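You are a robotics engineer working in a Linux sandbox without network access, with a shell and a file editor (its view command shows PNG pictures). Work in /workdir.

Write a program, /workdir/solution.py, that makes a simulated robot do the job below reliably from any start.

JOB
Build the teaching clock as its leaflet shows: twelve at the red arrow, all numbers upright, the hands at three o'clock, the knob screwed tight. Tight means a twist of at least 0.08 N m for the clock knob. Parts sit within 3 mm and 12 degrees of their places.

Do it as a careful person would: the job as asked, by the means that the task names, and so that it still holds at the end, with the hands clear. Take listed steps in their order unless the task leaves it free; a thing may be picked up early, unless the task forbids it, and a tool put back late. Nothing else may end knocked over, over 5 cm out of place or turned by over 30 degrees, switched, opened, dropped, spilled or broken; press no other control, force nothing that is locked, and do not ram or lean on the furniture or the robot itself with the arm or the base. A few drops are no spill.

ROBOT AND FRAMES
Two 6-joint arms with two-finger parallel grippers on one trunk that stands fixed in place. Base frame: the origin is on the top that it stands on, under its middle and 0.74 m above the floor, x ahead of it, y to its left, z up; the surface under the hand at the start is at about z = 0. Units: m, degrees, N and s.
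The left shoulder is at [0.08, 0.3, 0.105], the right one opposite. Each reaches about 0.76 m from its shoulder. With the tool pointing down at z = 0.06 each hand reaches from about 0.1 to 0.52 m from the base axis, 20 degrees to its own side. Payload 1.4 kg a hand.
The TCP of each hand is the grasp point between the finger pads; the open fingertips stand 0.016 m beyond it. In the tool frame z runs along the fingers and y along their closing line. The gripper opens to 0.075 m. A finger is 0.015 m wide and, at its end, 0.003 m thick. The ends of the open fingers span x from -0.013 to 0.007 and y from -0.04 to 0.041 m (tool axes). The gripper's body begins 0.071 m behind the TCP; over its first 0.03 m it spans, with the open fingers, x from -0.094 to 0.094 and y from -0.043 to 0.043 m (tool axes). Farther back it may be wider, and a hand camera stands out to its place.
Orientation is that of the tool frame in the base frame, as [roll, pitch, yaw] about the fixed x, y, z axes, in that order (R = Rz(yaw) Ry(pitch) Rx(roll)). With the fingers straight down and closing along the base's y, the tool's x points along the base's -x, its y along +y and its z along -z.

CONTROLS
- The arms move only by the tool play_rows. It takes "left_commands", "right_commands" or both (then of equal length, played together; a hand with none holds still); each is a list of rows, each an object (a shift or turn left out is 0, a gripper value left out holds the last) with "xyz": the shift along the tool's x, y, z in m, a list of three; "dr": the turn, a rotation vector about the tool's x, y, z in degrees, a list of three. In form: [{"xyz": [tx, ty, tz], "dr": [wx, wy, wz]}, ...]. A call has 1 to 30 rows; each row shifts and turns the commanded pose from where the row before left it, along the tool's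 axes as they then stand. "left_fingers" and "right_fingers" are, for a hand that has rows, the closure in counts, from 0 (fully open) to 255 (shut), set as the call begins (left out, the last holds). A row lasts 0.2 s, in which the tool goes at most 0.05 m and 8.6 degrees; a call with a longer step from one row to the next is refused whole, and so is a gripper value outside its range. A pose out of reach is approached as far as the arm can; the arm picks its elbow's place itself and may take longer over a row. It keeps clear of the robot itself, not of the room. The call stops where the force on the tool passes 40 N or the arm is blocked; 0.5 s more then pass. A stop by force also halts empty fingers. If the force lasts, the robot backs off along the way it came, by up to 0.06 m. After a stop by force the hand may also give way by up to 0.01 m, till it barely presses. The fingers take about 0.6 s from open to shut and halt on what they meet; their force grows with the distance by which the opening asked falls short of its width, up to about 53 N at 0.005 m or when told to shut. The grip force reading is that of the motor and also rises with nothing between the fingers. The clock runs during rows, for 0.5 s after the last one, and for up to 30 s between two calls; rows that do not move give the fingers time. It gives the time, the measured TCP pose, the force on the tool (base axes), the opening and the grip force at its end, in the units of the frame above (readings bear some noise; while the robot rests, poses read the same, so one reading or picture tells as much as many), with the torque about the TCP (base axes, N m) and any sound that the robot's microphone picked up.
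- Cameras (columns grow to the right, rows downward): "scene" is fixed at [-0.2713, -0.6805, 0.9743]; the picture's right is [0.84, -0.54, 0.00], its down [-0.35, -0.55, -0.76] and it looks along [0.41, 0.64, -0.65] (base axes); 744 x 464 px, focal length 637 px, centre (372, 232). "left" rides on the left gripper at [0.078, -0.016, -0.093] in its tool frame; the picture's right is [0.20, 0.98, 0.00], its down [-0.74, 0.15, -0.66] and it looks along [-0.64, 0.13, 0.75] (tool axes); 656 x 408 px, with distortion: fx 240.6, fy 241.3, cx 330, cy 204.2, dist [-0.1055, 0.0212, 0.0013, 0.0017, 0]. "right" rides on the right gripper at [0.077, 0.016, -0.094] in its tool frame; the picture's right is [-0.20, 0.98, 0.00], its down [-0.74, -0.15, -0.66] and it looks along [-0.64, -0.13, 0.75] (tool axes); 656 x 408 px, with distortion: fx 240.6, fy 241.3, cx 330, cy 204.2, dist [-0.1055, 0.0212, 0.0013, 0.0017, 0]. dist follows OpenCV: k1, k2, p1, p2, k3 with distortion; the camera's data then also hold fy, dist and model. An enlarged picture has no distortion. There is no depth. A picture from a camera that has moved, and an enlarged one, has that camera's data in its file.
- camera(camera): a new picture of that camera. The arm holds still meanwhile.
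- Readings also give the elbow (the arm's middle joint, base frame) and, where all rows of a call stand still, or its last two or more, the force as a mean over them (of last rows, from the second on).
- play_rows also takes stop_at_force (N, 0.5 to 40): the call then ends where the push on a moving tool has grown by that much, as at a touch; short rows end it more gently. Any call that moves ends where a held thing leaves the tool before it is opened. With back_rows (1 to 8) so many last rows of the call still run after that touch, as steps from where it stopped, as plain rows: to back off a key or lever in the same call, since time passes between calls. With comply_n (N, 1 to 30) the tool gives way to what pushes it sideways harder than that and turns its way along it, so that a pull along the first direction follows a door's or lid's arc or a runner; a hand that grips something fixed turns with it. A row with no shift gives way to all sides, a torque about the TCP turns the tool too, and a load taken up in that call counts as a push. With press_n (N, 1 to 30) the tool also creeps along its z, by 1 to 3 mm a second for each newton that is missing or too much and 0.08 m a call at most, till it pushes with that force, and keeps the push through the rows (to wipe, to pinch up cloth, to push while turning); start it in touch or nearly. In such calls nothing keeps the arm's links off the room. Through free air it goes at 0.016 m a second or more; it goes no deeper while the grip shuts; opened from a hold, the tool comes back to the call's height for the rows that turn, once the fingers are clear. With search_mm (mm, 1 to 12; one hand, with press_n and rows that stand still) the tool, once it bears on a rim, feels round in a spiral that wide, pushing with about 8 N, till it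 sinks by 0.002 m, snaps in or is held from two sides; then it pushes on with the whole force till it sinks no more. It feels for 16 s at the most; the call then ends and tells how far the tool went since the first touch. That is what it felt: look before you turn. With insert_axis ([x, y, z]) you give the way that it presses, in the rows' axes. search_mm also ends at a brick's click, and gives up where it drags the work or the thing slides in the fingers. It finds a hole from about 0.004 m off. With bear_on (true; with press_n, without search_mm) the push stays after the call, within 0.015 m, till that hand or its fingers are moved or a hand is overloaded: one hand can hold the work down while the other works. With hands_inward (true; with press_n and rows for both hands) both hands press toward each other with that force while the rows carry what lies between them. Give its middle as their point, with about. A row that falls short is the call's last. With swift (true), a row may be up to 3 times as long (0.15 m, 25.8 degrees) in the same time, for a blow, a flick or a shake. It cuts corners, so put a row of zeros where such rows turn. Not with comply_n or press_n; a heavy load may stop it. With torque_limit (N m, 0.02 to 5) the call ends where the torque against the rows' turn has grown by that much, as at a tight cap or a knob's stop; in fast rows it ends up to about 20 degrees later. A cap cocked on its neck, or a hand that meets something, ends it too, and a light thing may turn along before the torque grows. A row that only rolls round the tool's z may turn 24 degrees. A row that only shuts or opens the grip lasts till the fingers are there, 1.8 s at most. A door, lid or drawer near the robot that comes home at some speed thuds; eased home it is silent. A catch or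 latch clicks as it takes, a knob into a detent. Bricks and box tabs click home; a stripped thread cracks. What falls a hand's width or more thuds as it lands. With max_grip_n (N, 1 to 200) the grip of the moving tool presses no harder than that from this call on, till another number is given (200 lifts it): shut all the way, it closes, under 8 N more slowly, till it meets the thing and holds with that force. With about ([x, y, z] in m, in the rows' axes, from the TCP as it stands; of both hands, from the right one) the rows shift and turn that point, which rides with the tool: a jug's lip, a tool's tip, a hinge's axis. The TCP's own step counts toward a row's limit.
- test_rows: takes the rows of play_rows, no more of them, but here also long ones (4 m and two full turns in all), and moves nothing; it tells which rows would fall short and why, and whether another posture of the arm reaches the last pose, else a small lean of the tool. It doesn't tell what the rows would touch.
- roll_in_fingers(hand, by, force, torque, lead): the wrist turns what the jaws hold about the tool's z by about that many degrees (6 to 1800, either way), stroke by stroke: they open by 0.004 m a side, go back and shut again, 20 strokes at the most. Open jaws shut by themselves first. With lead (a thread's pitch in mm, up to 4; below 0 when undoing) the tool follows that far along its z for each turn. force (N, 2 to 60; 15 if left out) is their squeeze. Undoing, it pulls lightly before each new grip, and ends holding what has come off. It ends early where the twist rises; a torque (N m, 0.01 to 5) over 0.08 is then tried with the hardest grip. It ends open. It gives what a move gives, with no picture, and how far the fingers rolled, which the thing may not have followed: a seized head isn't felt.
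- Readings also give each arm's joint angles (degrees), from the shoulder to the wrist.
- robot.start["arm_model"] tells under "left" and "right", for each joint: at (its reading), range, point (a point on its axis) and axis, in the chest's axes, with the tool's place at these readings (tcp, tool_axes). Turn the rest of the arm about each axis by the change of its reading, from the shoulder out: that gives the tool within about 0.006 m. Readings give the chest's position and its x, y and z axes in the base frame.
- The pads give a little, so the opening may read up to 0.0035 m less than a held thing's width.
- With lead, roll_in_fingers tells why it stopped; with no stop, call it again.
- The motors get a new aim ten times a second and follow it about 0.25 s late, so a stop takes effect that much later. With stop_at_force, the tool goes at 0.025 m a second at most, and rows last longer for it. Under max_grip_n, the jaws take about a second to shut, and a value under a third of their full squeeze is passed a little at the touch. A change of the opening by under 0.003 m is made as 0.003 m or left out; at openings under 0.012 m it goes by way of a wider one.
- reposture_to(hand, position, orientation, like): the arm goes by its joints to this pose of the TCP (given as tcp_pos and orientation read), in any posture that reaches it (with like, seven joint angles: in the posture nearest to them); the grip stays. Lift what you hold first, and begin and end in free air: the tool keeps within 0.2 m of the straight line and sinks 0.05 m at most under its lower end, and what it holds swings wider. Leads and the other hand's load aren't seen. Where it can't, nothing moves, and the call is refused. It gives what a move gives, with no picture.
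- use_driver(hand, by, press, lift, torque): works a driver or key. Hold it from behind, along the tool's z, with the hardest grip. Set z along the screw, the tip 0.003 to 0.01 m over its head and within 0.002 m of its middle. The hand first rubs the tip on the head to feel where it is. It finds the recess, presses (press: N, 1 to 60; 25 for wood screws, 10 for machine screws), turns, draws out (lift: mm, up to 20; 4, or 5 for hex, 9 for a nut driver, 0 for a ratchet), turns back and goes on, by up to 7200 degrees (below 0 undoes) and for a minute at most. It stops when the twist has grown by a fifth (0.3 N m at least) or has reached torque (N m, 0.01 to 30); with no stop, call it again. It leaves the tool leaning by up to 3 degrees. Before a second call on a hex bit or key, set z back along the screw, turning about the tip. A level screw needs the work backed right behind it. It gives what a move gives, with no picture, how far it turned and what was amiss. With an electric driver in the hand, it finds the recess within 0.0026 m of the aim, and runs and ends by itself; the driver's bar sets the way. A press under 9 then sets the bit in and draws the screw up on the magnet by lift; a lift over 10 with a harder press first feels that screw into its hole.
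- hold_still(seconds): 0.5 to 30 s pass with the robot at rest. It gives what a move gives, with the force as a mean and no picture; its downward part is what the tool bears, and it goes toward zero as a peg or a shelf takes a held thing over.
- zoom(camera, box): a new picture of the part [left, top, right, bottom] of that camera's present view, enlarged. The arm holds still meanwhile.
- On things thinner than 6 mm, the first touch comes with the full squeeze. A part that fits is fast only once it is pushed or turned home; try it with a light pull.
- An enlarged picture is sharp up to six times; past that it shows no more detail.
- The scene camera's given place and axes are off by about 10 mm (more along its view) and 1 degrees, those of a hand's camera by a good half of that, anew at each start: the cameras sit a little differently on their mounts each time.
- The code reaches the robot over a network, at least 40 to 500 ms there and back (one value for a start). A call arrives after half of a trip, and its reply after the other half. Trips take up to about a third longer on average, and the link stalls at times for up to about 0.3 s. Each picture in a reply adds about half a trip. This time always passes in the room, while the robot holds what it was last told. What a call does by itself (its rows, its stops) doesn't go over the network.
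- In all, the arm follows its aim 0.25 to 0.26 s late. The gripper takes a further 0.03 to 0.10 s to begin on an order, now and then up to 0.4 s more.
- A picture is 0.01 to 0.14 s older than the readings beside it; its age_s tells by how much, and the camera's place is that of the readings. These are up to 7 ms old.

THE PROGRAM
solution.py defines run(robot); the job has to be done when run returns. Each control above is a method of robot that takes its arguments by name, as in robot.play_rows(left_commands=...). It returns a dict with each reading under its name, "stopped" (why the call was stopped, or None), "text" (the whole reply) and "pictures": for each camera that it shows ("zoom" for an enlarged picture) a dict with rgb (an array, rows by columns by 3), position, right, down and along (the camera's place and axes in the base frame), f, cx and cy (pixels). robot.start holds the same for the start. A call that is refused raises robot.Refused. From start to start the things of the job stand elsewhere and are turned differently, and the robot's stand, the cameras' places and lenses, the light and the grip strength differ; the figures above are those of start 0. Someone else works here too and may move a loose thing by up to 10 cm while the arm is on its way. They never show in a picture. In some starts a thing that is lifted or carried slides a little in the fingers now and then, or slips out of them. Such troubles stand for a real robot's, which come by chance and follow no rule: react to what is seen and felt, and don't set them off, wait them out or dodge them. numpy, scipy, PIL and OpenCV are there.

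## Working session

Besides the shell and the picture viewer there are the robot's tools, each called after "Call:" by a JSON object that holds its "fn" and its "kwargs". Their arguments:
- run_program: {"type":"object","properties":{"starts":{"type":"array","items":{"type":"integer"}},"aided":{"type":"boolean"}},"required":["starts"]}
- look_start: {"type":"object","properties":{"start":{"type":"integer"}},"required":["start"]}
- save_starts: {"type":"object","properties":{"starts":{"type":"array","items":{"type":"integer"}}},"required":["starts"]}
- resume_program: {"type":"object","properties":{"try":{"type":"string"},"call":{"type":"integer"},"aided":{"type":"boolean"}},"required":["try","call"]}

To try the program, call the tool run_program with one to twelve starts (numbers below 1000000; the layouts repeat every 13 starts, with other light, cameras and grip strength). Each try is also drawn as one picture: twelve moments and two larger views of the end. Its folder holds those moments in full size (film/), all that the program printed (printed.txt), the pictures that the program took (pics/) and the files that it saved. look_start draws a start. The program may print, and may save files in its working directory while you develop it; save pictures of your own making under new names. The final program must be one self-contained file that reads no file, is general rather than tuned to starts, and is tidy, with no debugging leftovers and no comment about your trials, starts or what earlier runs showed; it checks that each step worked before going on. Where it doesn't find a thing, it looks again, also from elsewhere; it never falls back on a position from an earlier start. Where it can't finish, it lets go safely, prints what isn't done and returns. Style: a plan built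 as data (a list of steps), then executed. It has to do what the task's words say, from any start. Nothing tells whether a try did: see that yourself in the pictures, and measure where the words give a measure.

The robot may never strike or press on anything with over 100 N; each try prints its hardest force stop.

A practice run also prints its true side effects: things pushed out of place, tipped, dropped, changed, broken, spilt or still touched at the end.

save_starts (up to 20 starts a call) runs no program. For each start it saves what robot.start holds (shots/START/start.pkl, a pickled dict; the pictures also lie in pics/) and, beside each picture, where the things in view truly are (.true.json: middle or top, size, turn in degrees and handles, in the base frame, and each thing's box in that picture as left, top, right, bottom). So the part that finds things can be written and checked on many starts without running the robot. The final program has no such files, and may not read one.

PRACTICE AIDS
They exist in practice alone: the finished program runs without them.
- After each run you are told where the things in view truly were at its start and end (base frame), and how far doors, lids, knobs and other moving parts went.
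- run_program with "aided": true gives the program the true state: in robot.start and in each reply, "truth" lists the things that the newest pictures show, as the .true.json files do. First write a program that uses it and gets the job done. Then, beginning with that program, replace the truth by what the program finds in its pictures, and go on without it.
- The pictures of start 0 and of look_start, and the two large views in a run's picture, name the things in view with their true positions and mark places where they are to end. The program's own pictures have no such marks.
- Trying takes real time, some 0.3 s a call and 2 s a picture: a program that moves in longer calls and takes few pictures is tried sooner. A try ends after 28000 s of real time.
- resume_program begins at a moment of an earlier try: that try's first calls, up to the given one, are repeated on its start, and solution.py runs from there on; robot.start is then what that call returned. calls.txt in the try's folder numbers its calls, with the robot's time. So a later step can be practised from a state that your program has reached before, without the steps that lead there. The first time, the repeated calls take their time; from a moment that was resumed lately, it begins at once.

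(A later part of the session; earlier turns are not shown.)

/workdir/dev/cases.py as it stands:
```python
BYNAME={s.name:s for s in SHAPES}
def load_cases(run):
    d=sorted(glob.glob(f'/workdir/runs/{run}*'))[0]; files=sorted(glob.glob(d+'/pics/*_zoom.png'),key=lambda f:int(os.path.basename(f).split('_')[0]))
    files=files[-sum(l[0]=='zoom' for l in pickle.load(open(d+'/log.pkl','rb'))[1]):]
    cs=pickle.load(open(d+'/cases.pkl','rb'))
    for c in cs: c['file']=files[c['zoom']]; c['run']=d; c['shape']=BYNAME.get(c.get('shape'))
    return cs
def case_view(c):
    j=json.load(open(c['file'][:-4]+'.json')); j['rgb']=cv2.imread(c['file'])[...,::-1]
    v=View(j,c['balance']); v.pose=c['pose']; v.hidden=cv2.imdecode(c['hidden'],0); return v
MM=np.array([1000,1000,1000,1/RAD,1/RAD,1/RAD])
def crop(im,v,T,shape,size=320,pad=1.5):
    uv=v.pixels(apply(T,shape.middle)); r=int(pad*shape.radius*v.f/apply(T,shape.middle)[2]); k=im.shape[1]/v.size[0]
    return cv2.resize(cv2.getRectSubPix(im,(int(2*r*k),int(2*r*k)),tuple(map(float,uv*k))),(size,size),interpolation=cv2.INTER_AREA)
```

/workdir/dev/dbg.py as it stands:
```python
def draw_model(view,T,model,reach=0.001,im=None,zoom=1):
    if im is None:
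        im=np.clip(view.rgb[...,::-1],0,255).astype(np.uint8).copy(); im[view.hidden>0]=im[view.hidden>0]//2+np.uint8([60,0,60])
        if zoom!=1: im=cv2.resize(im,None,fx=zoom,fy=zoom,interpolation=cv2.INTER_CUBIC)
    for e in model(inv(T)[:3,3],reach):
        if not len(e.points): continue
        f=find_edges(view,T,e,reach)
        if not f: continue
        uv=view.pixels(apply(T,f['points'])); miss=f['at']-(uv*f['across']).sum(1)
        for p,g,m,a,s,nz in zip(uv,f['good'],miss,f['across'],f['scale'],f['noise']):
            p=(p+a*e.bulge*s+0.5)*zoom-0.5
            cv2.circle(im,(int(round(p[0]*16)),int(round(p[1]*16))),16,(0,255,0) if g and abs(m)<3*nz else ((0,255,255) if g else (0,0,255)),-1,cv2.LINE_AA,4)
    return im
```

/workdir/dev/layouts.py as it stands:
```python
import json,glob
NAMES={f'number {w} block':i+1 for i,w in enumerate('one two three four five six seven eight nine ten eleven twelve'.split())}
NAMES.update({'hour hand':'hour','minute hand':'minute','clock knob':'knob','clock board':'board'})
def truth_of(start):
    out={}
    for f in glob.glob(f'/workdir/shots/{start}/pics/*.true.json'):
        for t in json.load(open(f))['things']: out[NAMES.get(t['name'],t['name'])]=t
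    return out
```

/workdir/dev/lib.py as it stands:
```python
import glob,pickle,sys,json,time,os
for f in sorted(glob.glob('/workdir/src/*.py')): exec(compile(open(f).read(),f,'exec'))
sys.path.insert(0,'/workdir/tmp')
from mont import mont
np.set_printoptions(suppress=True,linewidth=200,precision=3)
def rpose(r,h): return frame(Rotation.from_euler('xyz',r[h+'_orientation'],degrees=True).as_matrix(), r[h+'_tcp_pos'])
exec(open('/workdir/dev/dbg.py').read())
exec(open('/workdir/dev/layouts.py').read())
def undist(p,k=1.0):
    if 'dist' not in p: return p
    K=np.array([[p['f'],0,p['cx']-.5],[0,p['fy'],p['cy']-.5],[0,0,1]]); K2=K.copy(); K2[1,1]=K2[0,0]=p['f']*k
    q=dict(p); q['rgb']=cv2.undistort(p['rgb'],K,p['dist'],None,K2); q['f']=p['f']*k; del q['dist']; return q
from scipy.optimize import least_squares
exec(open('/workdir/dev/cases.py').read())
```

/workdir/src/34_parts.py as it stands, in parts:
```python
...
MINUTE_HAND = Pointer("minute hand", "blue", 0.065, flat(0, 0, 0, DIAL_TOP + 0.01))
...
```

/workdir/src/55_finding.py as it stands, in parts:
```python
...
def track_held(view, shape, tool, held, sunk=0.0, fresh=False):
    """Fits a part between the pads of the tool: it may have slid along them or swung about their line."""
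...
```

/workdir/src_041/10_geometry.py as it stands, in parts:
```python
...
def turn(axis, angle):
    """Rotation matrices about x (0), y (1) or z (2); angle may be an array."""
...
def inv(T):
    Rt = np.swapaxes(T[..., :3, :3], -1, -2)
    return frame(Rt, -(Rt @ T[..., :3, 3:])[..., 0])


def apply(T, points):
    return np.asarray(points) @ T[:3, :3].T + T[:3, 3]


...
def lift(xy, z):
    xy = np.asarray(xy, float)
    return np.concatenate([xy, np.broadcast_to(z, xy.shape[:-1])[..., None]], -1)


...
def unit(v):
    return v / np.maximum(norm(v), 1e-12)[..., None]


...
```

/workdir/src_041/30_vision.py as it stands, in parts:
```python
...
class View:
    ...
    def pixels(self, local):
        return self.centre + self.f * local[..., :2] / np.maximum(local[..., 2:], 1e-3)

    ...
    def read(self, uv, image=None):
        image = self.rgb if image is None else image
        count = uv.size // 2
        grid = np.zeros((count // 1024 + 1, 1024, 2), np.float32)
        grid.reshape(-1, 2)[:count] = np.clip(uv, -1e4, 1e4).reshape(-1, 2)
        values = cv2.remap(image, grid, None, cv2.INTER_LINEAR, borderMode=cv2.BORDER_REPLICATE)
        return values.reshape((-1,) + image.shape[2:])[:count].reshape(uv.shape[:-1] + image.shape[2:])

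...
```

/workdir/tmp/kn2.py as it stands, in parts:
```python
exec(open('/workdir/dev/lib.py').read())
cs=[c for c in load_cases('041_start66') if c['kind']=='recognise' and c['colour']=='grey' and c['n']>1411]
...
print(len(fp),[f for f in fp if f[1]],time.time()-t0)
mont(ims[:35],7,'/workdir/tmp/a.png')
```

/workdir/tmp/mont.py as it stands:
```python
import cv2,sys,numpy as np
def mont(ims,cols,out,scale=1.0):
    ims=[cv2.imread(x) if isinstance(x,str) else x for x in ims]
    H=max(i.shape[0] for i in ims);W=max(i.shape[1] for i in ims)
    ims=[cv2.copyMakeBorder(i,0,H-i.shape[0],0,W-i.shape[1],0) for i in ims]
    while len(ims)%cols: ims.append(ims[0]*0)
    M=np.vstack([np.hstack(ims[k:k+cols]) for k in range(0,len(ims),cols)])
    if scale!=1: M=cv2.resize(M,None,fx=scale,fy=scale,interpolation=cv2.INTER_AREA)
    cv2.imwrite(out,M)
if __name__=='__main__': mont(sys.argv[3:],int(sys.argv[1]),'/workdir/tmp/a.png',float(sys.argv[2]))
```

Call:
{"fn": "run_program", "kwargs": {"starts": [68,69,70,73,74,75,76,77,78,79,80,81]}}

```text
start 68: the program ran to its end; ended at 775 s after 512 calls; force stops 0; side effects: none; picture: runs/045_start68/film.png
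truly, at the start (base frame, m): clock board middle [0.348, 0.153, 0.025], turned -71.0 degrees; number one block middle [0.35, -0.167, 0.013], turned 32.0 degrees; number two block middle [0.503, 0.379, 0.013], turned 62.0 degrees; number three block middle [0.146, -0.125, 0.013], turned -118.0 degrees; number four block middle [0.4, 0.374, 0.013], turned -76.0 degrees; number five block middle [0.11, 0.186, 0.013], turned 49.0 degrees; number six block middle [0.108, 0.051, 0.013], turned 69.0 degrees; number seven block middle [0.461, 0.524, 0.013], turned 18.0 degrees; number eight block middle [0.322, -0.058, 0.013], turned -173.0 degrees; number nine block middle [0.258, 0.422, 0.013], turned -54.0 degrees; number ten block middle [0.437, -0.114, 0.013], turned 178.0 degrees; number eleven block middle [0.306, 0.492, 0.013], turned -4.0 degrees; number twelve block middle [0.247, 0.613, 0.013], turned 98.0 degrees; hour hand middle [0.118, 0.407, 0.005], turned -105.0 degrees; minute hand middle [0.246, -0.132, 0.005], turned -68.0 degrees; clock knob middle [0.301, 0.351, 0.008], turned -59.0 degrees
truly, at the end (base frame, m): clock board middle [0.348, 0.153, 0.025], turned -71.0 degrees; number one block middle [0.441, 0.134, 0.022], turned -71.0 degrees; number two block middle [0.42, 0.091, 0.022], turned -70.0 degrees; number three block middle [0.378, 0.063, 0.022], turned -72.0 degrees; number four block middle [0.329, 0.06, 0.022], turned -71.0 degrees; number five block middle [0.286, 0.082, 0.022], turned -72.0 degrees; number six block middle [0.258, 0.124, 0.022], turned -72.0 degrees; number seven block middle [0.255, 0.172, 0.022], turned -71.0 degrees; number eight block middle [0.277, 0.216, 0.022], turned -71.0 degrees; number nine block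 middle [0.318, 0.243, 0.022], turned -70.0 degrees; number ten block middle [0.367, 0.246, 0.022], turned -70.0 degrees; number eleven block middle [0.411, 0.225, 0.022], turned -71.0 degrees; number twelve block middle [0.438, 0.183, 0.022], turned -71.0 degrees; hour hand middle [0.353, 0.137, 0.024], turned -161.0 degrees; minute hand middle [0.374, 0.162, 0.033], turned -72.0 degrees; clock knob middle [0.348, 0.153, 0.048], turned 180.0 degrees
512 calls 194 pics 64 cpu; []

start 69: the program ran to its end; ended at 1558 s after 869 calls; force stops 0; side effects: none; picture: runs/045_start69/film.png
truly, at the start (base frame, m): clock board middle [0.418, 0.078, 0.025], turned -24.0 degrees; number one block middle [0.63, -0.259, 0.013], turned -97.0 degrees; number two block middle [0.175, -0.255, 0.013], turned 113.0 degrees; number three block middle [0.645, 0.157, 0.013], turned -144.0 degrees; number four block middle [0.213, -0.18, 0.013], turned 104.0 degrees; number five block middle [0.446, -0.179, 0.013], turned 61.0 degrees; number six block middle [0.701, 0.043, 0.013], turned 147.0 degrees; number seven block middle [0.098, -0.142, 0.013], turned 161.0 degrees; number eight block middle [0.664, -0.082, 0.013], turned 74.0 degrees; number nine block middle [0.214, 0.017, 0.013], turned -150.0 degrees; number ten block middle [0.326, -0.173, 0.013], turned 106.0 degrees; number eleven block middle [0.025, -0.144, 0.013], turned -113.0 degrees; number twelve block middle [0.088, 0.024, 0.013], turned 45.0 degrees; hour hand middle [0.211, -0.071, 0.005], turned -177.0 degrees; minute hand middle [0.779, 0.078, 0.005], turned 13.0 degrees; clock knob middle [0.214, 0.196, 0.008], turned -13.0 degrees
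truly, at the end (base frame, m): clock board middle [0.418, 0.079, 0.025], turned -24.0 degrees; number one block middle [0.495, 0.134, 0.022], turned -24.0 degrees; number two block middle [0.513, 0.088, 0.022], turned -23.0 degrees; number three block middle [0.505, 0.04, 0.022], turned -24.0 degrees; number four block middle [0.474, 0.002, 0.022], turned -24.0 degrees; number five block middle [0.428, -0.015, 0.022], turned -25.0 degrees; number six block middle [0.379, -0.007, 0.022], turned -24.0 degrees; number seven block middle [0.341, 0.024, 0.022], turned -25.0 degrees; number eight block middle [0.324, 0.069, 0.022], turned -25.0 degrees; number nine block middle [0.331, 0.119, 0.022], turned -24.0 degrees; number ten block middle [0.362, 0.156, 0.022], turned -24.0 degrees; number eleven block middle [0.409, 0.173, 0.022], turned -25.0 degrees; number twelve block middle [0.458, 0.166, 0.022], turned -24.0 degrees; hour hand middle [0.433, 0.072, 0.024], turned -114.0 degrees; minute hand middle [0.43, 0.104, 0.033], turned 154.0 degrees; clock knob middle [0.418, 0.079, 0.048], turned -116.0 degrees
869 calls 300 pics 169 cpu; ['98:the left arm does not get there: stopped in row 10 (left han', '732:the right arm does not get there: stopped in row 4 (right ha', "754:the minute hand can't be seated as it is held"]

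start 70: the program ran to its end; ended at 738 s after 502 calls; force stops 0; side effects: none; picture: runs/045_start70/film.png
truly, at the start (base frame, m): clock board middle [0.289, 0.383, 0.025], turned -86.0 degrees; number one block middle [0.322, 0.142, 0.013], turned 49.0 degrees; number two block middle [0.379, 0.646, 0.013], turned -46.0 degrees; number three block middle [0.218, 0.197, 0.013], turned 55.0 degrees; number four block middle [0.255, 0.751, 0.013], turned 31.0 degrees; number five block middle [0.475, 0.197, 0.013], turned -51.0 degrees; number six block middle [0.445, 0.057, 0.013], turned -35.0 degrees; number seven block middle [0.281, 0.573, 0.013], turned -152.0 degrees; number eight block middle [0.323, 0.209, 0.013], turned 72.0 degrees; number nine block middle [0.042, 0.438, 0.013], turned -110.0 degrees; number ten block middle [0.364, -0.015, 0.013], turned -55.0 degrees; number eleven block middle [0.501, 0.512, 0.013], turned 31.0 degrees; number twelve block middle [0.37, 0.581, 0.013], turned 74.0 degrees; hour hand middle [0.089, 0.549, 0.005], turned 176.0 degrees; minute hand middle [0.24, 0.008, 0.005], turned -101.0 degrees; clock knob middle [0.385, 0.806, 0.008], turned -46.0 degrees
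truly, at the end (base frame, m): clock board middle [0.288, 0.384, 0.025], turned -87.0 degrees; number one block middle [0.373, 0.341, 0.022], turned -88.0 degrees; number two block middle [0.341, 0.305, 0.022], turned -87.0 degrees; number three block middle [0.293, 0.289, 0.022], turned -86.0 degrees; number four block middle [0.246, 0.299, 0.022], turned -87.0 degrees; number five block middle [0.209, 0.332, 0.022], turned -87.0 degrees; number six block middle [0.193, 0.378, 0.022], turned -86.0 degrees; number seven block middle [0.203, 0.426, 0.022], turned -86.0 degrees; number eight block middle [0.236, 0.463, 0.022], turned -87.0 degrees; number nine block middle [0.282, 0.479, 0.022], turned -87.0 degrees; number ten block middle [0.33, 0.468, 0.022], turned -87.0 degrees; number eleven block middle [0.367, 0.436, 0.022], turned -87.0 degrees; number twelve block middle [0.382, 0.39, 0.022], turned -87.0 degrees; hour hand middle [0.288, 0.367, 0.024], turned -177.0 degrees; minute hand middle [0.315, 0.385, 0.033], turned -88.0 degrees; clock knob middle [0.288, 0.384, 0.048], turned 47.0 degrees
502 calls 194 pics 44 cpu; []

start 73: the program ran to its end; ended at 762 s after 517 calls; force stops 0; side effects: none; picture: runs/045_start73/film.png
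truly, at the start (base frame, m): clock board middle [0.361, 0.171, 0.025], turned -96.0 degrees; number one block middle [0.058, -0.1, 0.013], turned 29.0 degrees; number two block middle [0.122, 0.114, 0.013], turned -153.0 degrees; number three block middle [0.379, -0.015, 0.013], turned 38.0 degrees; number four block middle [0.235, 0.463, 0.013], turned 20.0 degrees; number five block middle [0.183, 0.266, 0.013], turned 102.0 degrees; number six block middle [0.094, 0.014, 0.013], turned 121.0 degrees; number eight block middle [0.461, -0.067, 0.013], turned -124.0 degrees; number nine block middle [0.257, 0.558, 0.013], turned -104.0 degrees; number ten block middle [0.31, -0.021, 0.013], turned -176.0 degrees; number eleven block middle [0.492, 0.348, 0.013], turned 165.0 degrees; number twelve block middle [0.36, 0.435, 0.013], turned 11.0 degrees; hour hand middle [0.248, 0.372, 0.005], turned -24.0 degrees; minute hand middle [0.148, -0.116, 0.005], turned -69.0 degrees; clock knob middle [0.428, 0.367, 0.008], turned 143.0 degrees; long wall middle [0.307, -0.31, 0.041], turned -90.0 degrees
truly, at the end (base frame, m): clock board middle [0.362, 0.172, 0.025], turned -97.0 degrees; number one block middle [0.438, 0.115, 0.022], turned -97.0 degrees; number two block middle [0.399, 0.084, 0.022], turned -96.0 degrees; number three block middle [0.35, 0.077, 0.022], turned -97.0 degrees; number four block middle [0.305, 0.096, 0.022], turned -99.0 degrees; number five block middle [0.275, 0.135, 0.022], turned -97.0 degrees; number six block middle [0.268, 0.183, 0.022], turned -97.0 degrees; number seven block middle [0.286, 0.229, 0.022], turned -97.0 degrees; number eight block middle [0.324, 0.259, 0.022], turned -97.0 degrees; number nine block middle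 [0.374, 0.266, 0.022], turned -97.0 degrees; number ten block middle [0.419, 0.247, 0.022], turned -97.0 degrees; number eleven block middle [0.449, 0.208, 0.022], turned -97.0 degrees; number twelve block middle [0.457, 0.16, 0.022], turned -97.0 degrees; hour hand middle [0.36, 0.156, 0.024], turned 172.0 degrees; minute hand middle [0.389, 0.168, 0.033], turned -98.0 degrees; clock knob middle [0.362, 0.172, 0.048], turned 30.0 degrees
517 calls 201 pics 50 cpu; ['206:the left arm was stopped: out of reach', '209:the left arm does not get there: no free way', '214:the left arm was stopped: out of reach']

start 74: the program ran to its end; ended at 1210 s after 691 calls; force stops 0; side effects: none; picture: runs/045_start74/film.png
truly, at the start (base frame, m): clock board middle [0.344, -0.075, 0.025], turned -5.0 degrees; number one block middle [0.279, 0.129, 0.013], turned -122.0 degrees; number two block middle [0.736, -0.039, 0.013], turned -17.0 degrees; number three block middle [0.163, 0.132, 0.013], turned 100.0 degrees; number four block middle [0.453, 0.143, 0.013], turned 166.0 degrees; number five block middle [0.168, -0.116, 0.013], turned -40.0 degrees; number six block middle [0.359, 0.129, 0.013], turned 168.0 degrees; number seven block middle [0.598, 0.074, 0.013], turned -83.0 degrees; number eight block middle [0.08, -0.032, 0.013], turned -176.0 degrees; number nine block middle [0.794, 0.075, 0.013], turned -127.0 degrees; number ten block middle [0.232, 0.213, 0.013], turned -77.0 degrees; number eleven block middle [0.428, 0.228, 0.013], turned -117.0 degrees; number twelve block middle [0.553, 0.262, 0.013], turned 63.0 degrees; hour hand middle [0.545, 0.182, 0.005], turned 7.0 degrees; minute hand middle [0.031, 0.103,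 0.005], turned 170.0 degrees; clock knob middle [0.566, -0.006, 0.008], turned 148.0 degrees
truly, at the end (base frame, m): clock board middle [0.344, -0.075, 0.025], turned -5.0 degrees; number one block middle [0.399, 0.002, 0.022], turned -5.0 degrees; number two block middle [0.43, -0.036, 0.022], turned -5.0 degrees; number three block middle [0.438, -0.083, 0.022], turned -5.0 degrees; number four block middle [0.421, -0.13, 0.022], turned -5.0 degrees; number five block middle [0.383, -0.161, 0.022], turned -5.0 degrees; number six block middle [0.335, -0.17, 0.022], turned -6.0 degrees; number seven block middle [0.289, -0.153, 0.022], turned -4.0 degrees; number eight block middle [0.258, -0.115, 0.022], turned -5.0 degrees; number nine block middle [0.25, -0.066, 0.022], turned -5.0 degrees; number ten block middle [0.266, -0.021, 0.022], turned -5.0 degrees; number eleven block middle [0.304, 0.011, 0.022], turned -6.0 degrees; number twelve block middle [0.353, 0.02, 0.022], turned -5.0 degrees; hour hand middle [0.361, -0.076, 0.024], turned -95.0 degrees; minute hand middle [0.346, -0.048, 0.033], turned -5.0 degrees; clock knob middle [0.344, -0.075, 0.048], turned 5.0 degrees
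691 calls 255 pics 98 cpu; []

start 75: the program ran to its end; ended at 746 s after 492 calls; force stops 0; side effects: none; picture: runs/045_start75/film.png
truly, at the start (base frame, m): clock board middle [0.345, -0.009, 0.025], turned -93.0 degrees; number one block middle [0.151, -0.017, 0.013], turned -112.0 degrees; number two block middle [0.281, 0.312, 0.013], turned 176.0 degrees; number three block middle [0.405, -0.197, 0.013], turned -35.0 degrees; number four block middle [0.184, 0.355, 0.013], turned 49.0 degrees; number five block middle [0.428, -0.261, 0.013], turned 52.0 degrees; number six block middle [0.292, -0.188, 0.013], turned -62.0 degrees; number seven block middle [0.266, 0.436, 0.013], turned 152.0 degrees; number eight block middle [0.036, -0.123, 0.013], turned -143.0 degrees; number nine block middle [0.369, 0.158, 0.013], turned 158.0 degrees; number ten block middle [0.488, -0.23, 0.013], turned 165.0 degrees; number eleven block middle [0.334, 0.26, 0.013], turned 82.0 degrees; number twelve block middle [0.109, 0.093, 0.013], turned -12.0 degrees; hour hand middle [0.223, 0.191, 0.005], turned -125.0 degrees; minute hand middle [0.213, -0.263, 0.005], turned -97.0 degrees; clock knob middle [0.537, 0.321, 0.008], turned 54.0 degrees
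truly, at the end (base frame, m): clock board middle [0.303, 0.012, 0.025], turned -93.0 degrees; number one block middle [0.383, -0.04, 0.022], turned -93.0 degrees; number two block middle [0.346, -0.073, 0.022], turned -94.0 degrees; number three block middle [0.297, -0.083, 0.022], turned -93.0 degrees; number four block middle [0.252, -0.067, 0.022], turned -94.0 degrees; number five block middle [0.218, -0.03, 0.022], turned -93.0 degrees; number six block middle [0.209, 0.018, 0.022], turned -94.0 degrees; number seven block middle [0.224, 0.064, 0.022], turned -94.0 degrees; number eight block middle [0.261, 0.098, 0.022], turned -93.0 degrees; number nine block middle [0.308, 0.106, 0.022], turned -93.0 degrees; number ten block middle [0.355, 0.091, 0.022], turned -93.0 degrees; number eleven block middle [0.388, 0.055, 0.022], turned -94.0 degrees; number twelve block middle [0.399, 0.007, 0.022], turned -93.0 degrees; hour hand middle [0.302, -0.004, 0.024], turned 177.0 degrees; minute hand middle [0.33, 0.011, 0.033], turned -94.0 degrees; clock knob middle [0.303, 0.012, 0.048], turned -8.0 degrees
492 calls 192 pics 44 cpu; ["343:the hour hand can't be seated as it is held"]

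start 76: the program ran to its end; ended at 735 s after 491 calls; force stops 0; side effects: none; picture: runs/045_start76/film.png
truly, at the start (base frame, m): clock board middle [0.302, 0.157, 0.025], turned -97.0 degrees; number one block middle [0.166, -0.042, 0.013], turned 64.0 degrees; number two block middle [0.41, 0.548, 0.013], turned 119.0 degrees; number three block middle [0.33, -0.093, 0.013], turned 15.0 degrees; number four block middle [0.361, 0.496, 0.013], turned -86.0 degrees; number five block middle [0.251, -0.094, 0.013], turned -77.0 degrees; number six block middle [0.494, -0.185, 0.013], turned -11.0 degrees; number seven block middle [0.492, 0.434, 0.013], turned 153.0 degrees; number eight block middle [0.112, -0.125, 0.013], turned -81.0 degrees; number nine block middle [0.508, 0.326, 0.013], turned 66.0 degrees; number ten block middle [0.528, -0.08, 0.013], turned -126.0 degrees; number eleven block middle [0.38, 0.359, 0.013], turned 71.0 degrees; number twelve block middle [0.084, 0.546, 0.013], turned -156.0 degrees; hour hand middle [0.159, 0.53, 0.005], turned -178.0 degrees; minute hand middle [0.217, -0.173, 0.005], turned -109.0 degrees; clock knob middle [0.258, 0.455, 0.008], turned -87.0 degrees
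truly, at the end (base frame, m): clock board middle [0.302, 0.157, 0.025], turned -97.0 degrees; number one block middle [0.377, 0.099, 0.022], turned -97.0 degrees; number two block middle [0.338, 0.069, 0.022], turned -98.0 degrees; number three block middle [0.29, 0.063, 0.022], turned -97.0 degrees; number four block middle [0.243, 0.082, 0.022], turned -98.0 degrees; number five block middle [0.213, 0.12, 0.022], turned -97.0 degrees; number six block middle [0.207, 0.17, 0.022], turned -98.0 degrees; number seven block middle [0.226, 0.214, 0.022], turned -97.0 degrees; number eight block middle [0.265, 0.244, 0.022], turned -99.0 degrees; number nine block middle [0.314, 0.251, 0.022], turned -97.0 degrees; number ten block middle [0.359, 0.233, 0.022], turned -97.0 degrees; number eleven block middle [0.39, 0.194, 0.022], turned -97.0 degrees; number twelve block middle [0.395, 0.144, 0.022], turned -98.0 degrees; hour hand middle [0.3, 0.14, 0.024], turned 173.0 degrees; minute hand middle [0.328, 0.154, 0.033], turned -97.0 degrees; clock knob middle [0.302, 0.157, 0.048], turned 144.0 degrees
491 calls 184 pics 41 cpu; []

start 77: the program ran to its end; ended at 742 s after 489 calls; force stops 0; side effects: none; picture: runs/045_start77/film.png
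truly, at the start (base frame, m): clock board middle [0.342, 0.18, 0.025], turned -93.0 degrees; number one block middle [0.26, -0.047, 0.013], turned -146.0 degrees; number three block middle [0.465, 0.008, 0.013], turned -24.0 degrees; number four block middle [0.445, 0.442, 0.013], turned -166.0 degrees; number five block middle [0.129, 0.169, 0.013], turned 117.0 degrees; number six block middle [0.058, -0.071, 0.013], turned 27.0 degrees; number seven block middle [0.226, 0.568, 0.013], turned 138.0 degrees; number eight block middle [0.452, -0.068, 0.013], turned 3.0 degrees; number nine block middle [0.306, 0.528, 0.013], turned -123.0 degrees; number ten block middle [0.468, -0.155, 0.013], turned 139.0 degrees; number eleven block middle [0.206, 0.452, 0.013], turned 169.0 degrees; number twelve block middle [0.117, 0.478, 0.013], turned -38.0 degrees; hour hand middle [0.318, 0.428, 0.005], turned 37.0 degrees; minute hand middle [0.215, -0.133, 0.005], turned -121.0 degrees; clock knob middle [0.514, 0.53, 0.008], turned -101.0 degrees; long wall middle [0.307, -0.31, 0.041], turned -90.0 degrees
truly, at the end (base frame, m): clock board middle [0.343, 0.181, 0.025], turned -94.0 degrees; number one block middle [0.421, 0.128, 0.022], turned -94.0 degrees; number two block middle [0.384, 0.096, 0.022], turned -92.0 degrees; number three block middle [0.336, 0.086, 0.022], turned -94.0 degrees; number four block middle [0.29, 0.102, 0.022], turned -95.0 degrees; number five block middle [0.258, 0.139, 0.022], turned -94.0 degrees; number six block middle [0.248, 0.188, 0.022], turned -94.0 degrees; number seven block middle [0.264, 0.234, 0.022], turned -94.0 degrees; number eight block middle [0.301, 0.266, 0.022], turned -95.0 degrees; number nine block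 middle [0.349, 0.275, 0.022], turned -94.0 degrees; number ten block middle [0.396, 0.259, 0.022], turned -93.0 degrees; number eleven block middle [0.428, 0.223, 0.022], turned -94.0 degrees; number twelve block middle [0.437, 0.174, 0.022], turned -94.0 degrees; hour hand middle [0.341, 0.165, 0.024], turned 176.0 degrees; minute hand middle [0.37, 0.179, 0.033], turned -95.0 degrees; clock knob middle [0.343, 0.181, 0.048], turned -151.0 degrees
489 calls 185 pics 44 cpu; []

start 78: the program ran to its end; ended at 868 s after 509 calls; force stops 0; side effects: none; picture: runs/045_start78/film.png
truly, at the start (base frame, m): clock board middle [0.305, 0.127, 0.025], turned -93.0 degrees; number one block middle [0.469, -0.209, 0.013], turned 0.0 degrees; number two block middle [0.133, 0.547, 0.013], turned -51.0 degrees; number three block middle [0.309, -0.056, 0.013], turned 125.0 degrees; number four block middle [0.387, 0.418, 0.013], turned -154.0 degrees; number five block middle [0.155, -0.052, 0.013], turned 23.0 degrees; number six block middle [0.284, -0.121, 0.013], turned -107.0 degrees; number seven block middle [0.14, 0.257, 0.013], turned -173.0 degrees; number eight block middle [0.061, 0.101, 0.013], turned -133.0 degrees; number nine block middle [0.347, 0.33, 0.013], turned 145.0 degrees; number ten block middle [0.154, -0.137, 0.013], turned 4.0 degrees; number eleven block middle [0.206, 0.52, 0.013], turned 84.0 degrees; number twelve block middle [0.239, 0.614, 0.013], turned 82.0 degrees; hour hand middle [0.195, 0.443, 0.005], turned -63.0 degrees; minute hand middle [0.332, -0.255, 0.005], turned -132.0 degrees; clock knob middle [0.303, 0.56, 0.008], turned 8.0 degrees
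truly, at the end (base frame, m): clock board middle [0.305, 0.127, 0.025], turned -93.0 degrees; number one block middle [0.384, 0.076, 0.022], turned -93.0 degrees; number two block middle [0.347, 0.043, 0.022], turned -92.0 degrees; number three block middle [0.299, 0.032, 0.022], turned -93.0 degrees; number four block middle [0.252, 0.047, 0.022], turned -93.0 degrees; number five block middle [0.221, 0.084, 0.022], turned -93.0 degrees; number six block middle [0.21, 0.133, 0.022], turned -93.0 degrees; number seven block middle [0.225, 0.179, 0.022], turned -93.0 degrees; number eight block middle [0.262, 0.212, 0.022], turned -93.0 degrees; number nine block middle [0.31, 0.221, 0.022], turned -93.0 degrees; number ten block middle [0.357, 0.208, 0.022], turned -93.0 degrees; number eleven block middle [0.389, 0.171, 0.022], turned -93.0 degrees; number twelve block middle [0.399, 0.123, 0.022], turned -93.0 degrees; hour hand middle [0.303, 0.111, 0.024], turned 176.0 degrees; minute hand middle [0.332, 0.126, 0.033], turned -93.0 degrees; clock knob middle [0.305, 0.127, 0.048], turned -104.0 degrees
509 calls 197 pics 51 cpu; ['216:the left arm does not get there: no free way', '221:the left arm does not get there: no free way', '224:the left arm does not get there: no free way', "396:the minute hand can't be seated as it is held"]

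start 79: the program ran to its end; ended at 660 s after 460 calls; force stops 0; side effects: none; picture: runs/045_start79/film.png
truly, at the start (base frame, m): clock board middle [0.373, 0.177, 0.025], turned -92.0 degrees; number one block middle [0.072, -0.101, 0.013], turned -115.0 degrees; number two block middle [0.103, 0.185, 0.013], turned 179.0 degrees; number three block middle [0.43, -0.168, 0.013], turned -129.0 degrees; number four block middle [0.193, 0.573, 0.013], turned 125.0 degrees; number five block middle [0.167, -0.028, 0.013], turned -91.0 degrees; number six block middle [0.351, -0.006, 0.013], turned -11.0 degrees; number seven block middle [0.362, 0.621, 0.013], turned -97.0 degrees; number eight block middle [0.127, 0.063, 0.013], turned 167.0 degrees; number nine block middle [0.378, 0.384, 0.013], turned -2.0 degrees; number ten block middle [0.433, -0.018, 0.013], turned 142.0 degrees; number eleven block middle [0.203, 0.425, 0.013], turned -78.0 degrees; number twelve block middle [0.173, 0.489, 0.013], turned 24.0 degrees; hour hand middle [0.135, 0.418, 0.005], turned -153.0 degrees; minute hand middle [0.27, -0.136, 0.005], turned -64.0 degrees; clock knob middle [0.325, 0.497, 0.008], turned 32.0 degrees
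truly, at the end (base frame, m): clock board middle [0.372, 0.178, 0.025], turned -92.0 degrees; number one block middle [0.454, 0.128, 0.022], turned -92.0 degrees; number two block middle [0.417, 0.095, 0.022], turned -91.0 degrees; number three block middle [0.369, 0.083, 0.022], turned -92.0 degrees; number four block middle [0.322, 0.098, 0.022], turned -92.0 degrees; number five block middle [0.288, 0.134, 0.022], turned -92.0 degrees; number six block middle [0.277, 0.182, 0.022], turned -92.0 degrees; number seven block middle [0.292, 0.229, 0.022], turned -94.0 degrees; number eight block middle [0.328, 0.261, 0.022], turned -92.0 degrees; number nine block middle [0.377, 0.272, 0.022], turned -92.0 degrees; number ten block middle [0.422, 0.258, 0.022], turned -92.0 degrees; number eleven block middle [0.457, 0.222, 0.022], turned -92.0 degrees; number twelve block middle [0.467, 0.174, 0.022], turned -93.0 degrees; hour hand middle [0.372, 0.162, 0.024], turned 177.0 degrees; minute hand middle [0.399, 0.178, 0.033], turned -91.0 degrees; clock knob middle [0.372, 0.178, 0.048], turned -67.0 degrees
460 calls 180 pics 39 cpu; []

start 80: the program did not end by itself; ended at 429 s after 331 calls; force stops 0; side effects: none; picture: runs/045_start80/film.png
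truly, at the start (base frame, m): clock board middle [0.375, 0.122, 0.025], turned -43.0 degrees; number one block middle [0.129, 0.023, 0.013], turned -34.0 degrees; number two block middle [0.682, 0.292, 0.013], turned -35.0 degrees; number three block middle [0.139, -0.175, 0.013], turned -47.0 degrees; number four block middle [0.345, 0.35, 0.013], turned -9.0 degrees; number five block middle [0.183, -0.004, 0.013], turned 45.0 degrees; number six block middle [0.146, -0.051, 0.013], turned 158.0 degrees; number seven block middle [0.578, 0.229, 0.013], turned 27.0 degrees; number eight block middle [0.265, -0.05, 0.013], turned 81.0 degrees; number nine block middle [0.469, 0.355, 0.013], turned 163.0 degrees; number ten block middle [0.27, 0.31, 0.013], turned -11.0 degrees; number eleven block middle [0.437, 0.297, 0.013], turned -64.0 degrees; number twelve block middle [0.504, 0.464, 0.013], turned -112.0 degrees; hour hand middle [0.405, 0.487, 0.005], turned 150.0 degrees; minute hand middle [0.079, -0.08, 0.005], turned -131.0 degrees; clock knob middle [0.436, 0.419, 0.008], turned 113.0 degrees
truly, at the end (base frame, m): clock board middle [0.375, 0.122, 0.025], turned -43.0 degrees; number one block middle [0.465, 0.15, 0.022], turned -43.0 degrees; number two block middle [0.467, 0.101, 0.022], turned -42.0 degrees; number three block middle [0.445, 0.058, 0.022], turned -42.0 degrees; number four block middle [0.403, 0.031, 0.022], turned -42.0 degrees; number five block middle [0.354, 0.029, 0.022], turned -43.0 degrees; number six block middle [0.31, 0.052, 0.022], turned -42.0 degrees; number seven block middle [0.284, 0.093, 0.022], turned -43.0 degrees; number eight block middle [0.282, 0.143, 0.022], turned -43.0 degrees; number nine block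 middle [0.305, 0.187, 0.022], turned -42.0 degrees; number ten block middle [0.346, 0.213, 0.022], turned -42.0 degrees; number eleven block middle [0.396, 0.214, 0.022], turned -43.0 degrees; number twelve block middle [0.439, 0.191, 0.022], turned -43.0 degrees; hour hand middle [0.405, 0.487, 0.005], turned 150.0 degrees; minute hand middle [0.079, -0.08, 0.005], turned -131.0 degrees; clock knob middle [0.436, 0.419, 0.008], turned 113.0 degrees

start 81: the program did not end by itself; ended at 569 s after 349 calls; force stops 0; side effects: none; picture: runs/045_start81/film.png
truly, at the start (base frame, m): clock board middle [0.348, 0.153, 0.025], turned -71.0 degrees; number one block middle [0.35, -0.167, 0.013], turned 32.0 degrees; number two block middle [0.503, 0.379, 0.013], turned 62.0 degrees; number three block middle [0.146, -0.125, 0.013], turned -118.0 degrees; number four block middle [0.4, 0.374, 0.013], turned -76.0 degrees; number five block middle [0.11, 0.186, 0.013], turned 49.0 degrees; number six block middle [0.108, 0.051, 0.013], turned 69.0 degrees; number seven block middle [0.461, 0.524, 0.013], turned 18.0 degrees; number eight block middle [0.322, -0.058, 0.013], turned -173.0 degrees; number nine block middle [0.258, 0.422, 0.013], turned -54.0 degrees; number ten block middle [0.437, -0.114, 0.013], turned 178.0 degrees; number eleven block middle [0.306, 0.492, 0.013], turned -4.0 degrees; number twelve block middle [0.247, 0.613, 0.013], turned 98.0 degrees; hour hand middle [0.118, 0.407, 0.005], turned -105.0 degrees; minute hand middle [0.246, -0.132, 0.005], turned -68.0 degrees; clock knob middle [0.301, 0.351, 0.008], turned -59.0 degrees
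truly, at the end (base frame, m): clock board middle [0.348, 0.153, 0.025], turned -71.0 degrees; number one block middle [0.442, 0.134, 0.022], turned -71.0 degrees; number two block middle [0.42, 0.091, 0.022], turned -71.0 degrees; number four block middle [0.329, 0.06, 0.022], turned -71.0 degrees; number seven block middle [0.255, 0.171, 0.022], turned -71.0 degrees; number eight block middle [0.276, 0.216, 0.022], turned -71.0 degrees; number nine block middle [0.317, 0.243, 0.022], turned -71.0 degrees; number eleven block middle [0.411, 0.224, 0.022], turned -72.0 degrees; number twelve block middle [0.438, 0.183, 0.022], turned -72.0 degrees; hour hand middle [0.118, 0.407, 0.005], turned -105.0 degrees; minute hand middle [0.246, -0.132, 0.005], turned -68.0 degrees; clock knob middle [0.301, 0.351, 0.008], turned -59.0 degrees; grooved post middle [0.225, -0.439, 0.035], turned -102.0 degrees; grooved post middle [0.305, -0.439, 0.035], turned -84.0 degrees; long wall middle [0.223, -0.31, 0.041], turned -90.0 degrees; long divider middle [0.265, -0.31, 0.041], turned -90.0 degrees
```

```bash
cd /workdir; for s in 80 81; do ls runs/045_start$s; cat runs/045_start$s/printed.txt; tail -3 runs/045_start$s/calls.txt; done; ls -la --time-style=full-iso runs/045_start*/film.png runs/045_start*/solution.py | awk '{print $7,$9}'; df -h /workdir | tail -1; du -sh runs; nproc; free -g
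```

```text
calls.txt
film
film.png
pics
printed.txt
solution.py
329 428.5 s play_rows
330 428.6 s zoom
331 428.8 s zoom
calls.txt
film
film.png
pics
printed.txt
solution.py
347 567.3 s play_rows
348 567.6 s zoom
349 568.3 s zoom
00:00:00.000000000 runs/045_start68/film.png
15:08:31.667010814 runs/045_start68/solution.py
00:00:00.000000000 runs/045_start69/film.png
15:08:56.577167942 runs/045_start69/solution.py
00:00:00.000000000 runs/045_start70/film.png
15:08:31.843843601 runs/045_start70/solution.py
00:00:00.000000000 runs/045_start73/film.png
15:08:57.632749357 runs/045_start73/solution.py
00:00:00.000000000 runs/045_start74/film.png
15:08:31.647697511 runs/045_start74/solution.py
00:00:00.000000000 runs/045_start75/film.png
15:08:40.881640345 runs/045_start75/solution.py
00:00:00.000000000 runs/045_start76/film.png
15:08:58.077905325 runs/045_start76/solution.py
00:00:00.000000000 runs/045_start77/film.png
15:08:58.840871911 runs/045_start77/solution.py
00:00:00.000000000 runs/045_start78/film.png
15:08:42.416933193 runs/045_start78/solution.py
00:00:00.000000000 runs/045_start79/film.png
15:08:43.938664472 runs/045_start79/solution.py
00:00:00.000000000 runs/045_start80/film.png
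15:08:31.746789942 runs/045_start80/solution.py
00:00:00.000000000 runs/045_start81/film.png
15:08:45.079648218 runs/045_start81/solution.py
/dev/vda        252G  9.0G   73G  11% /
7.4G	runs
2
               total        used        free      shared  buff/cache   available
Mem:               3           0           3           0           0           3
Swap:              0           0           0
```

```bash
cd /workdir; f() { awk -F'[][]' -v a=$2 -v b=$3 '$2>=a && $2<=b' runs/045_start$1/trace.txt | cut -c1-${4:-190}; }; echo 69; f 69 90 100 260| grep -v "see_board"; echo; f 69 722 790 | grep -v "see_board\|glide\|identify\|look "; echo 75; f 75 334 346 | grep -v glide
```

```text
69
[91] note block 1 at [357.2 -99.2  10.7] tilt 0
[92] glide left miss [-0.7 -0.3  0.8] [-0.1 -0.1  0.1] F [-1.1, 0.7, 1.5]
[93] note block 1 at [357.6 -99.1  10.2] tilt 1
[94] glide left miss [-1.2 -0.3  0.9] [-0.1 -0.2  0.3] F [0.5, -0.9, 1.3]
[96] see_load sup 0.99 held [ 2.   0.1 28.9  8.8 17.8 50.1] open 26.2
[97] glide left miss [-0.2 -0.3 -1.4] [-0.  0.  0.] F [0.7, -3.3, -0.9]
[98] STOPPED stopped in row 10 (left hand): the held thing left the tool; the commanded pose is now the measured one
[98] follow left 3 q [ 22.  41.  56.  71. 104.  47.] miss [0.8 0.6 1.5]
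[98] TROUBLE the left arm does not get there: stopped in row 10 (left hand): the held thing left the tool; the commanded pose is now the measured one
[100] look left

[723] note minute hand at [583.5 -65.6   3.5] tilt 1
[725] note minute hand at [584.4 -63.6   3.1] tilt 1
[729] see_load sup 0.93 held [  4.    0.2  17.7 -34.8  29.8 -92.6] open 24.5
[730] PUT DOWN minute hand
[731] see_load sup 0.93 held [  4.    0.1  17.7 -34.7  29.9 -92.6] open 24.5
[732] STOPPED stopped in row 4 (right hand): the held thing left the tool; the commanded pose is now the measured one
[732] follow right 3 q [ 21.  51.  26.  80.  59. -47.] miss [218.3  13.9 107. ]
[732] TROUBLE the right arm does not get there: stopped in row 4 (right hand): the held thing left the tool; the commanded pose is now the measured one
[735] recognise blue [53.5 -1.6] ('minute hand', 1.81, 0.97)
[735] note minute hand at [548.4  -1.8   3.3] tilt 1
[736] follow right 2 q [30. 50. 36. 65. 96. 88.] miss [ 0.1 -0.7  0.9]
[738] recognise blue [54.1 -0.3] ('minute hand', 1.56, 0.75)
[738] note minute hand at [547.5  -0.3   7.1] tilt 0
[738] PUSH minute hand right None 3.67 [-25.9 -96.6   0. ] 0.0 [ 30.  50.  63.  30.  72. -25.]
[740] follow right 2 q [ 30.  49.  56.  38.  73. -25.] miss [0.2 0.3 0.6]
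[741] note minute hand at [547.6  -1.5   3.9] tilt 0
[745] note minute hand at [548.  -28.    3.5] tilt 0
[745] push minute hand None None
[745] PICK minute hand right width 25.6 cost 0.83 tilt 0 lean 20
[746] follow right 3 q [30. 55. 41. 65. 91. -4.] miss [-1.2 -0.9  1.6]
[748] note minute hand at [548.5 -28.4   2.9] tilt 0
[750] note minute hand at [549.  -28.5   2.9] tilt 0
[753] see_load sup 0.96 held [ 0.4  0.1 19.  15.5 15.4 90.2] open 24.7
[754] TROUBLE the minute hand can't be seated as it is held
[756] PUT DOWN minute hand
[757] see_load sup 0.95 held [ 0.3  0.1 19.  15.6 15.4 90.1] open 24.7
[758] follow right 3 q [ 44.  -2. 122.  41.  87. -15.] miss [-0.8 -1.4 -0.4]
[761] note minute hand at [290. -70.   5.] tilt 0
[761] put_down q [ 44.  -1. 122.  40.  87. -15.] lean 19.77
[761] PICK minute hand left width 25.6 cost 0.21 tilt 0 lean 10
[762] follow right 2 q [15. 10. 60. 80. 90. -1.] miss [ 1.7 -1.1  0.5]
[763] follow left 3 q [ 62.  42.  63.  72.  80. -59.] miss [-0.7 -0.1  1.6]
[765] note minute hand at [286.9 -72.2   4.2] tilt 0
[767] note minute hand at [286.  -72.3   4.7] tilt 0
[770] see_load sup 0.93 held [ -1.2  -0.4  17.8  -7.2   7.3 -88.9] open 24.8
[772] follow left 4 q [ 32.  36.  67.  76.  80. -74.] miss [ 1.2  3.3 -0.1]
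[773] see_load sup 0.88 held [ -1.1  -0.4  17.9  -7.2   7.3 -88.9] open 24.8
[773] sight_seat [ 0.6  4.9 34.9  0.5 -0.2  6. ] F [8.2, -4.2, 1.7]
[775] see_load sup 0.88 held [ -1.1  -0.4  17.9  -7.3   7.2 -88.8] open 24.8
[775] sight_seat [-0.3  2.4 25.2  0.2 -0.4  5.8] F [-0.3, 0.8, -0.2]
[777] see_load sup 0.66 held [ -1.1  -0.4  18.   -7.3   7.2 -88.8] open 24.8
[777] sight_seat [ 0.   0.4  0.   0.3 -0.2  5.9] F [-6.3, 4.3, 0.9]
[780] see_seated minute hand [-0.   0.   1.9 -9.  -0.7  5.7]
[780] STEP put the knob in its place clock 1342.3 cpu 165.42
[780] PICK knob left width 27.0 cost 0.0 tilt 0 lean 0
[781] follow left 4 q [ 28.  -5. 125.  61.  89.  16.] miss [-0.3 -2.1 -0.7]
[783] note knob at [218.4 198.9   9.4] tilt 0
[785] note knob at [218. 198.   9.] tilt 0
[788] see_load sup 0.71 held [ -0.1   0.2  23.3  -0.3  -0.3 -30.3] open 25.8
[790] follow left 4 q [ 37.  35.  68.  79.  88. -92.] miss [ 0.7 -0.4 -0.6]
75
[334] follow right 2 q [-59. -22.  69.  81.  91.   1.] miss [-1.   1.2  1.5]
[335] follow left 2 q [ 34.   4. 120.  69.  88. -10.] miss [0.1 0.3 1.2]
[337] note hour hand at [231.8 195.2   4.4] tilt 0
[339] note hour hand at [232.4 194.8   3.2] tilt 1
[342] see_load sup 0.93 held [-5.9  0.2 19.7 -8.1 -9.2 83.6] open 24.6
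[343] TROUBLE the hour hand can't be seated as it is held
[345] PUT DOWN hour hand
[346] see_load sup 0.88 held [-5.8  0.2 19.8 -8.2 -9.2 83.5] open 24.6
```

```bash
cd /workdir; cat > tmp/fl3.py <<'E'
exec(open('/workdir/dev/lib.py').read())
cs=[c for c in load_cases('045_start69') if c['kind']=='load' and c['shape'] is MINUTE_HAND]
print([c['n'] for c in cs]); ims=[]
pre=[c for c in cs if c['n']<732][-4:]; post=[c for c in cs if c['n']>732][:4]
for c in pre+post:
    v=case_view(c); im=cv2.imread(c['file']); f=track_held(v,MINUTE_HAND,c['tool'],c['held'],0,True)
    T=f.pose if f else c['tool']@c['held']
    g=np.stack(np.meshgrid(np.linspace(-0.02,0.02,350),np.linspace(0.045,-0.02,570)),-1)
    out=v.read(v.pixels(apply(T,lift(g,0.01))),np.float32(im))
    out=np.uint8(np.clip(out*1.6,0,255)); cv2.putText(out,str(c['n']),(3,15),0,0.5,(255,255,255)); ims.append(out)
mont(ims,4,'/workdir/tmp/a.png')
E
python tmp/fl3.py
```

```text
[729, 731, 753, 757, 770, 773, 775, 777]
```

View /workdir/tmp/a.png

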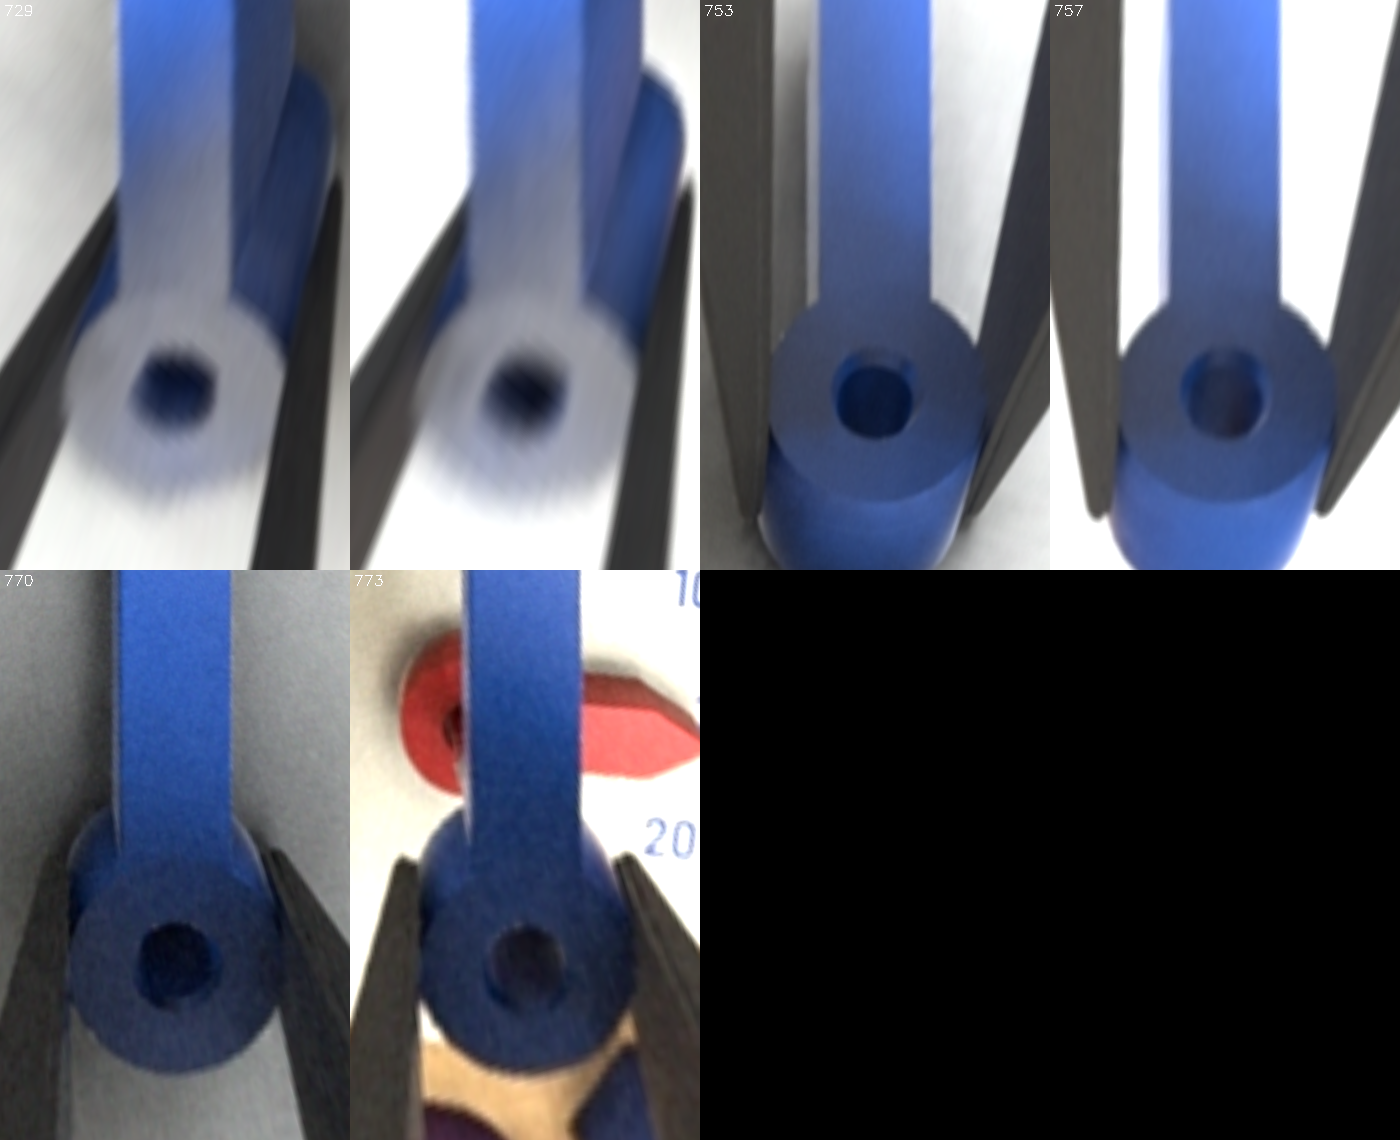

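```bash
cd /workdir; cat > tmp/fl3.py <<'E'
exec(open('/workdir/dev/lib.py').read())
ims=[]
def add(c,tag):
    v=case_view(c); im=cv2.imread(c['file']); S=c['shape']; f=track_held(v,S,c['tool'],c['held'],0,True)
    T=f.pose if f else c['tool']@c['held']; e=inv(T)[:3,3]; a=np.arctan2(e[1],e[0])
    g=np.stack(np.meshgrid(np.linspace(-0.0145,0.0145,280),np.linspace(0.0145,-0.0145,280)),-1)@turn(2,a+np.pi/2)[:2,:2].T
    out=v.read(v.pixels(apply(T,lift(g,0.01))),np.float32(im)); out=255*(out/np.percentile(out[60:220,60:220],97)).clip(0,1.2)**0.6/1.15
    out=np.uint8(out.clip(0,255)); cv2.putText(out,f"{tag} {c['n']} {np.degrees(np.arcsin(unit(e)[2])):.0f}",(3,15),0,0.5,(0,255,255)); ims.append(out)
cs=[c for c in load_cases('045_start69') if c['kind']=='load' and c['shape'] is MINUTE_HAND and c['n']>732]
for c in cs[:5]: add(c,'FLIP')
for r in (68,70,73,74,76,77,79):
    cs=[c for c in load_cases(f'045_start{r}') if c['kind']=='load' and c['shape'] is MINUTE_HAND]
    for c in (cs[0],cs[-2]): add(c,r)
mont(ims,5,'/workdir/tmp/a.png')
E
python tmp/fl3.py
```

```text
(no output)
```

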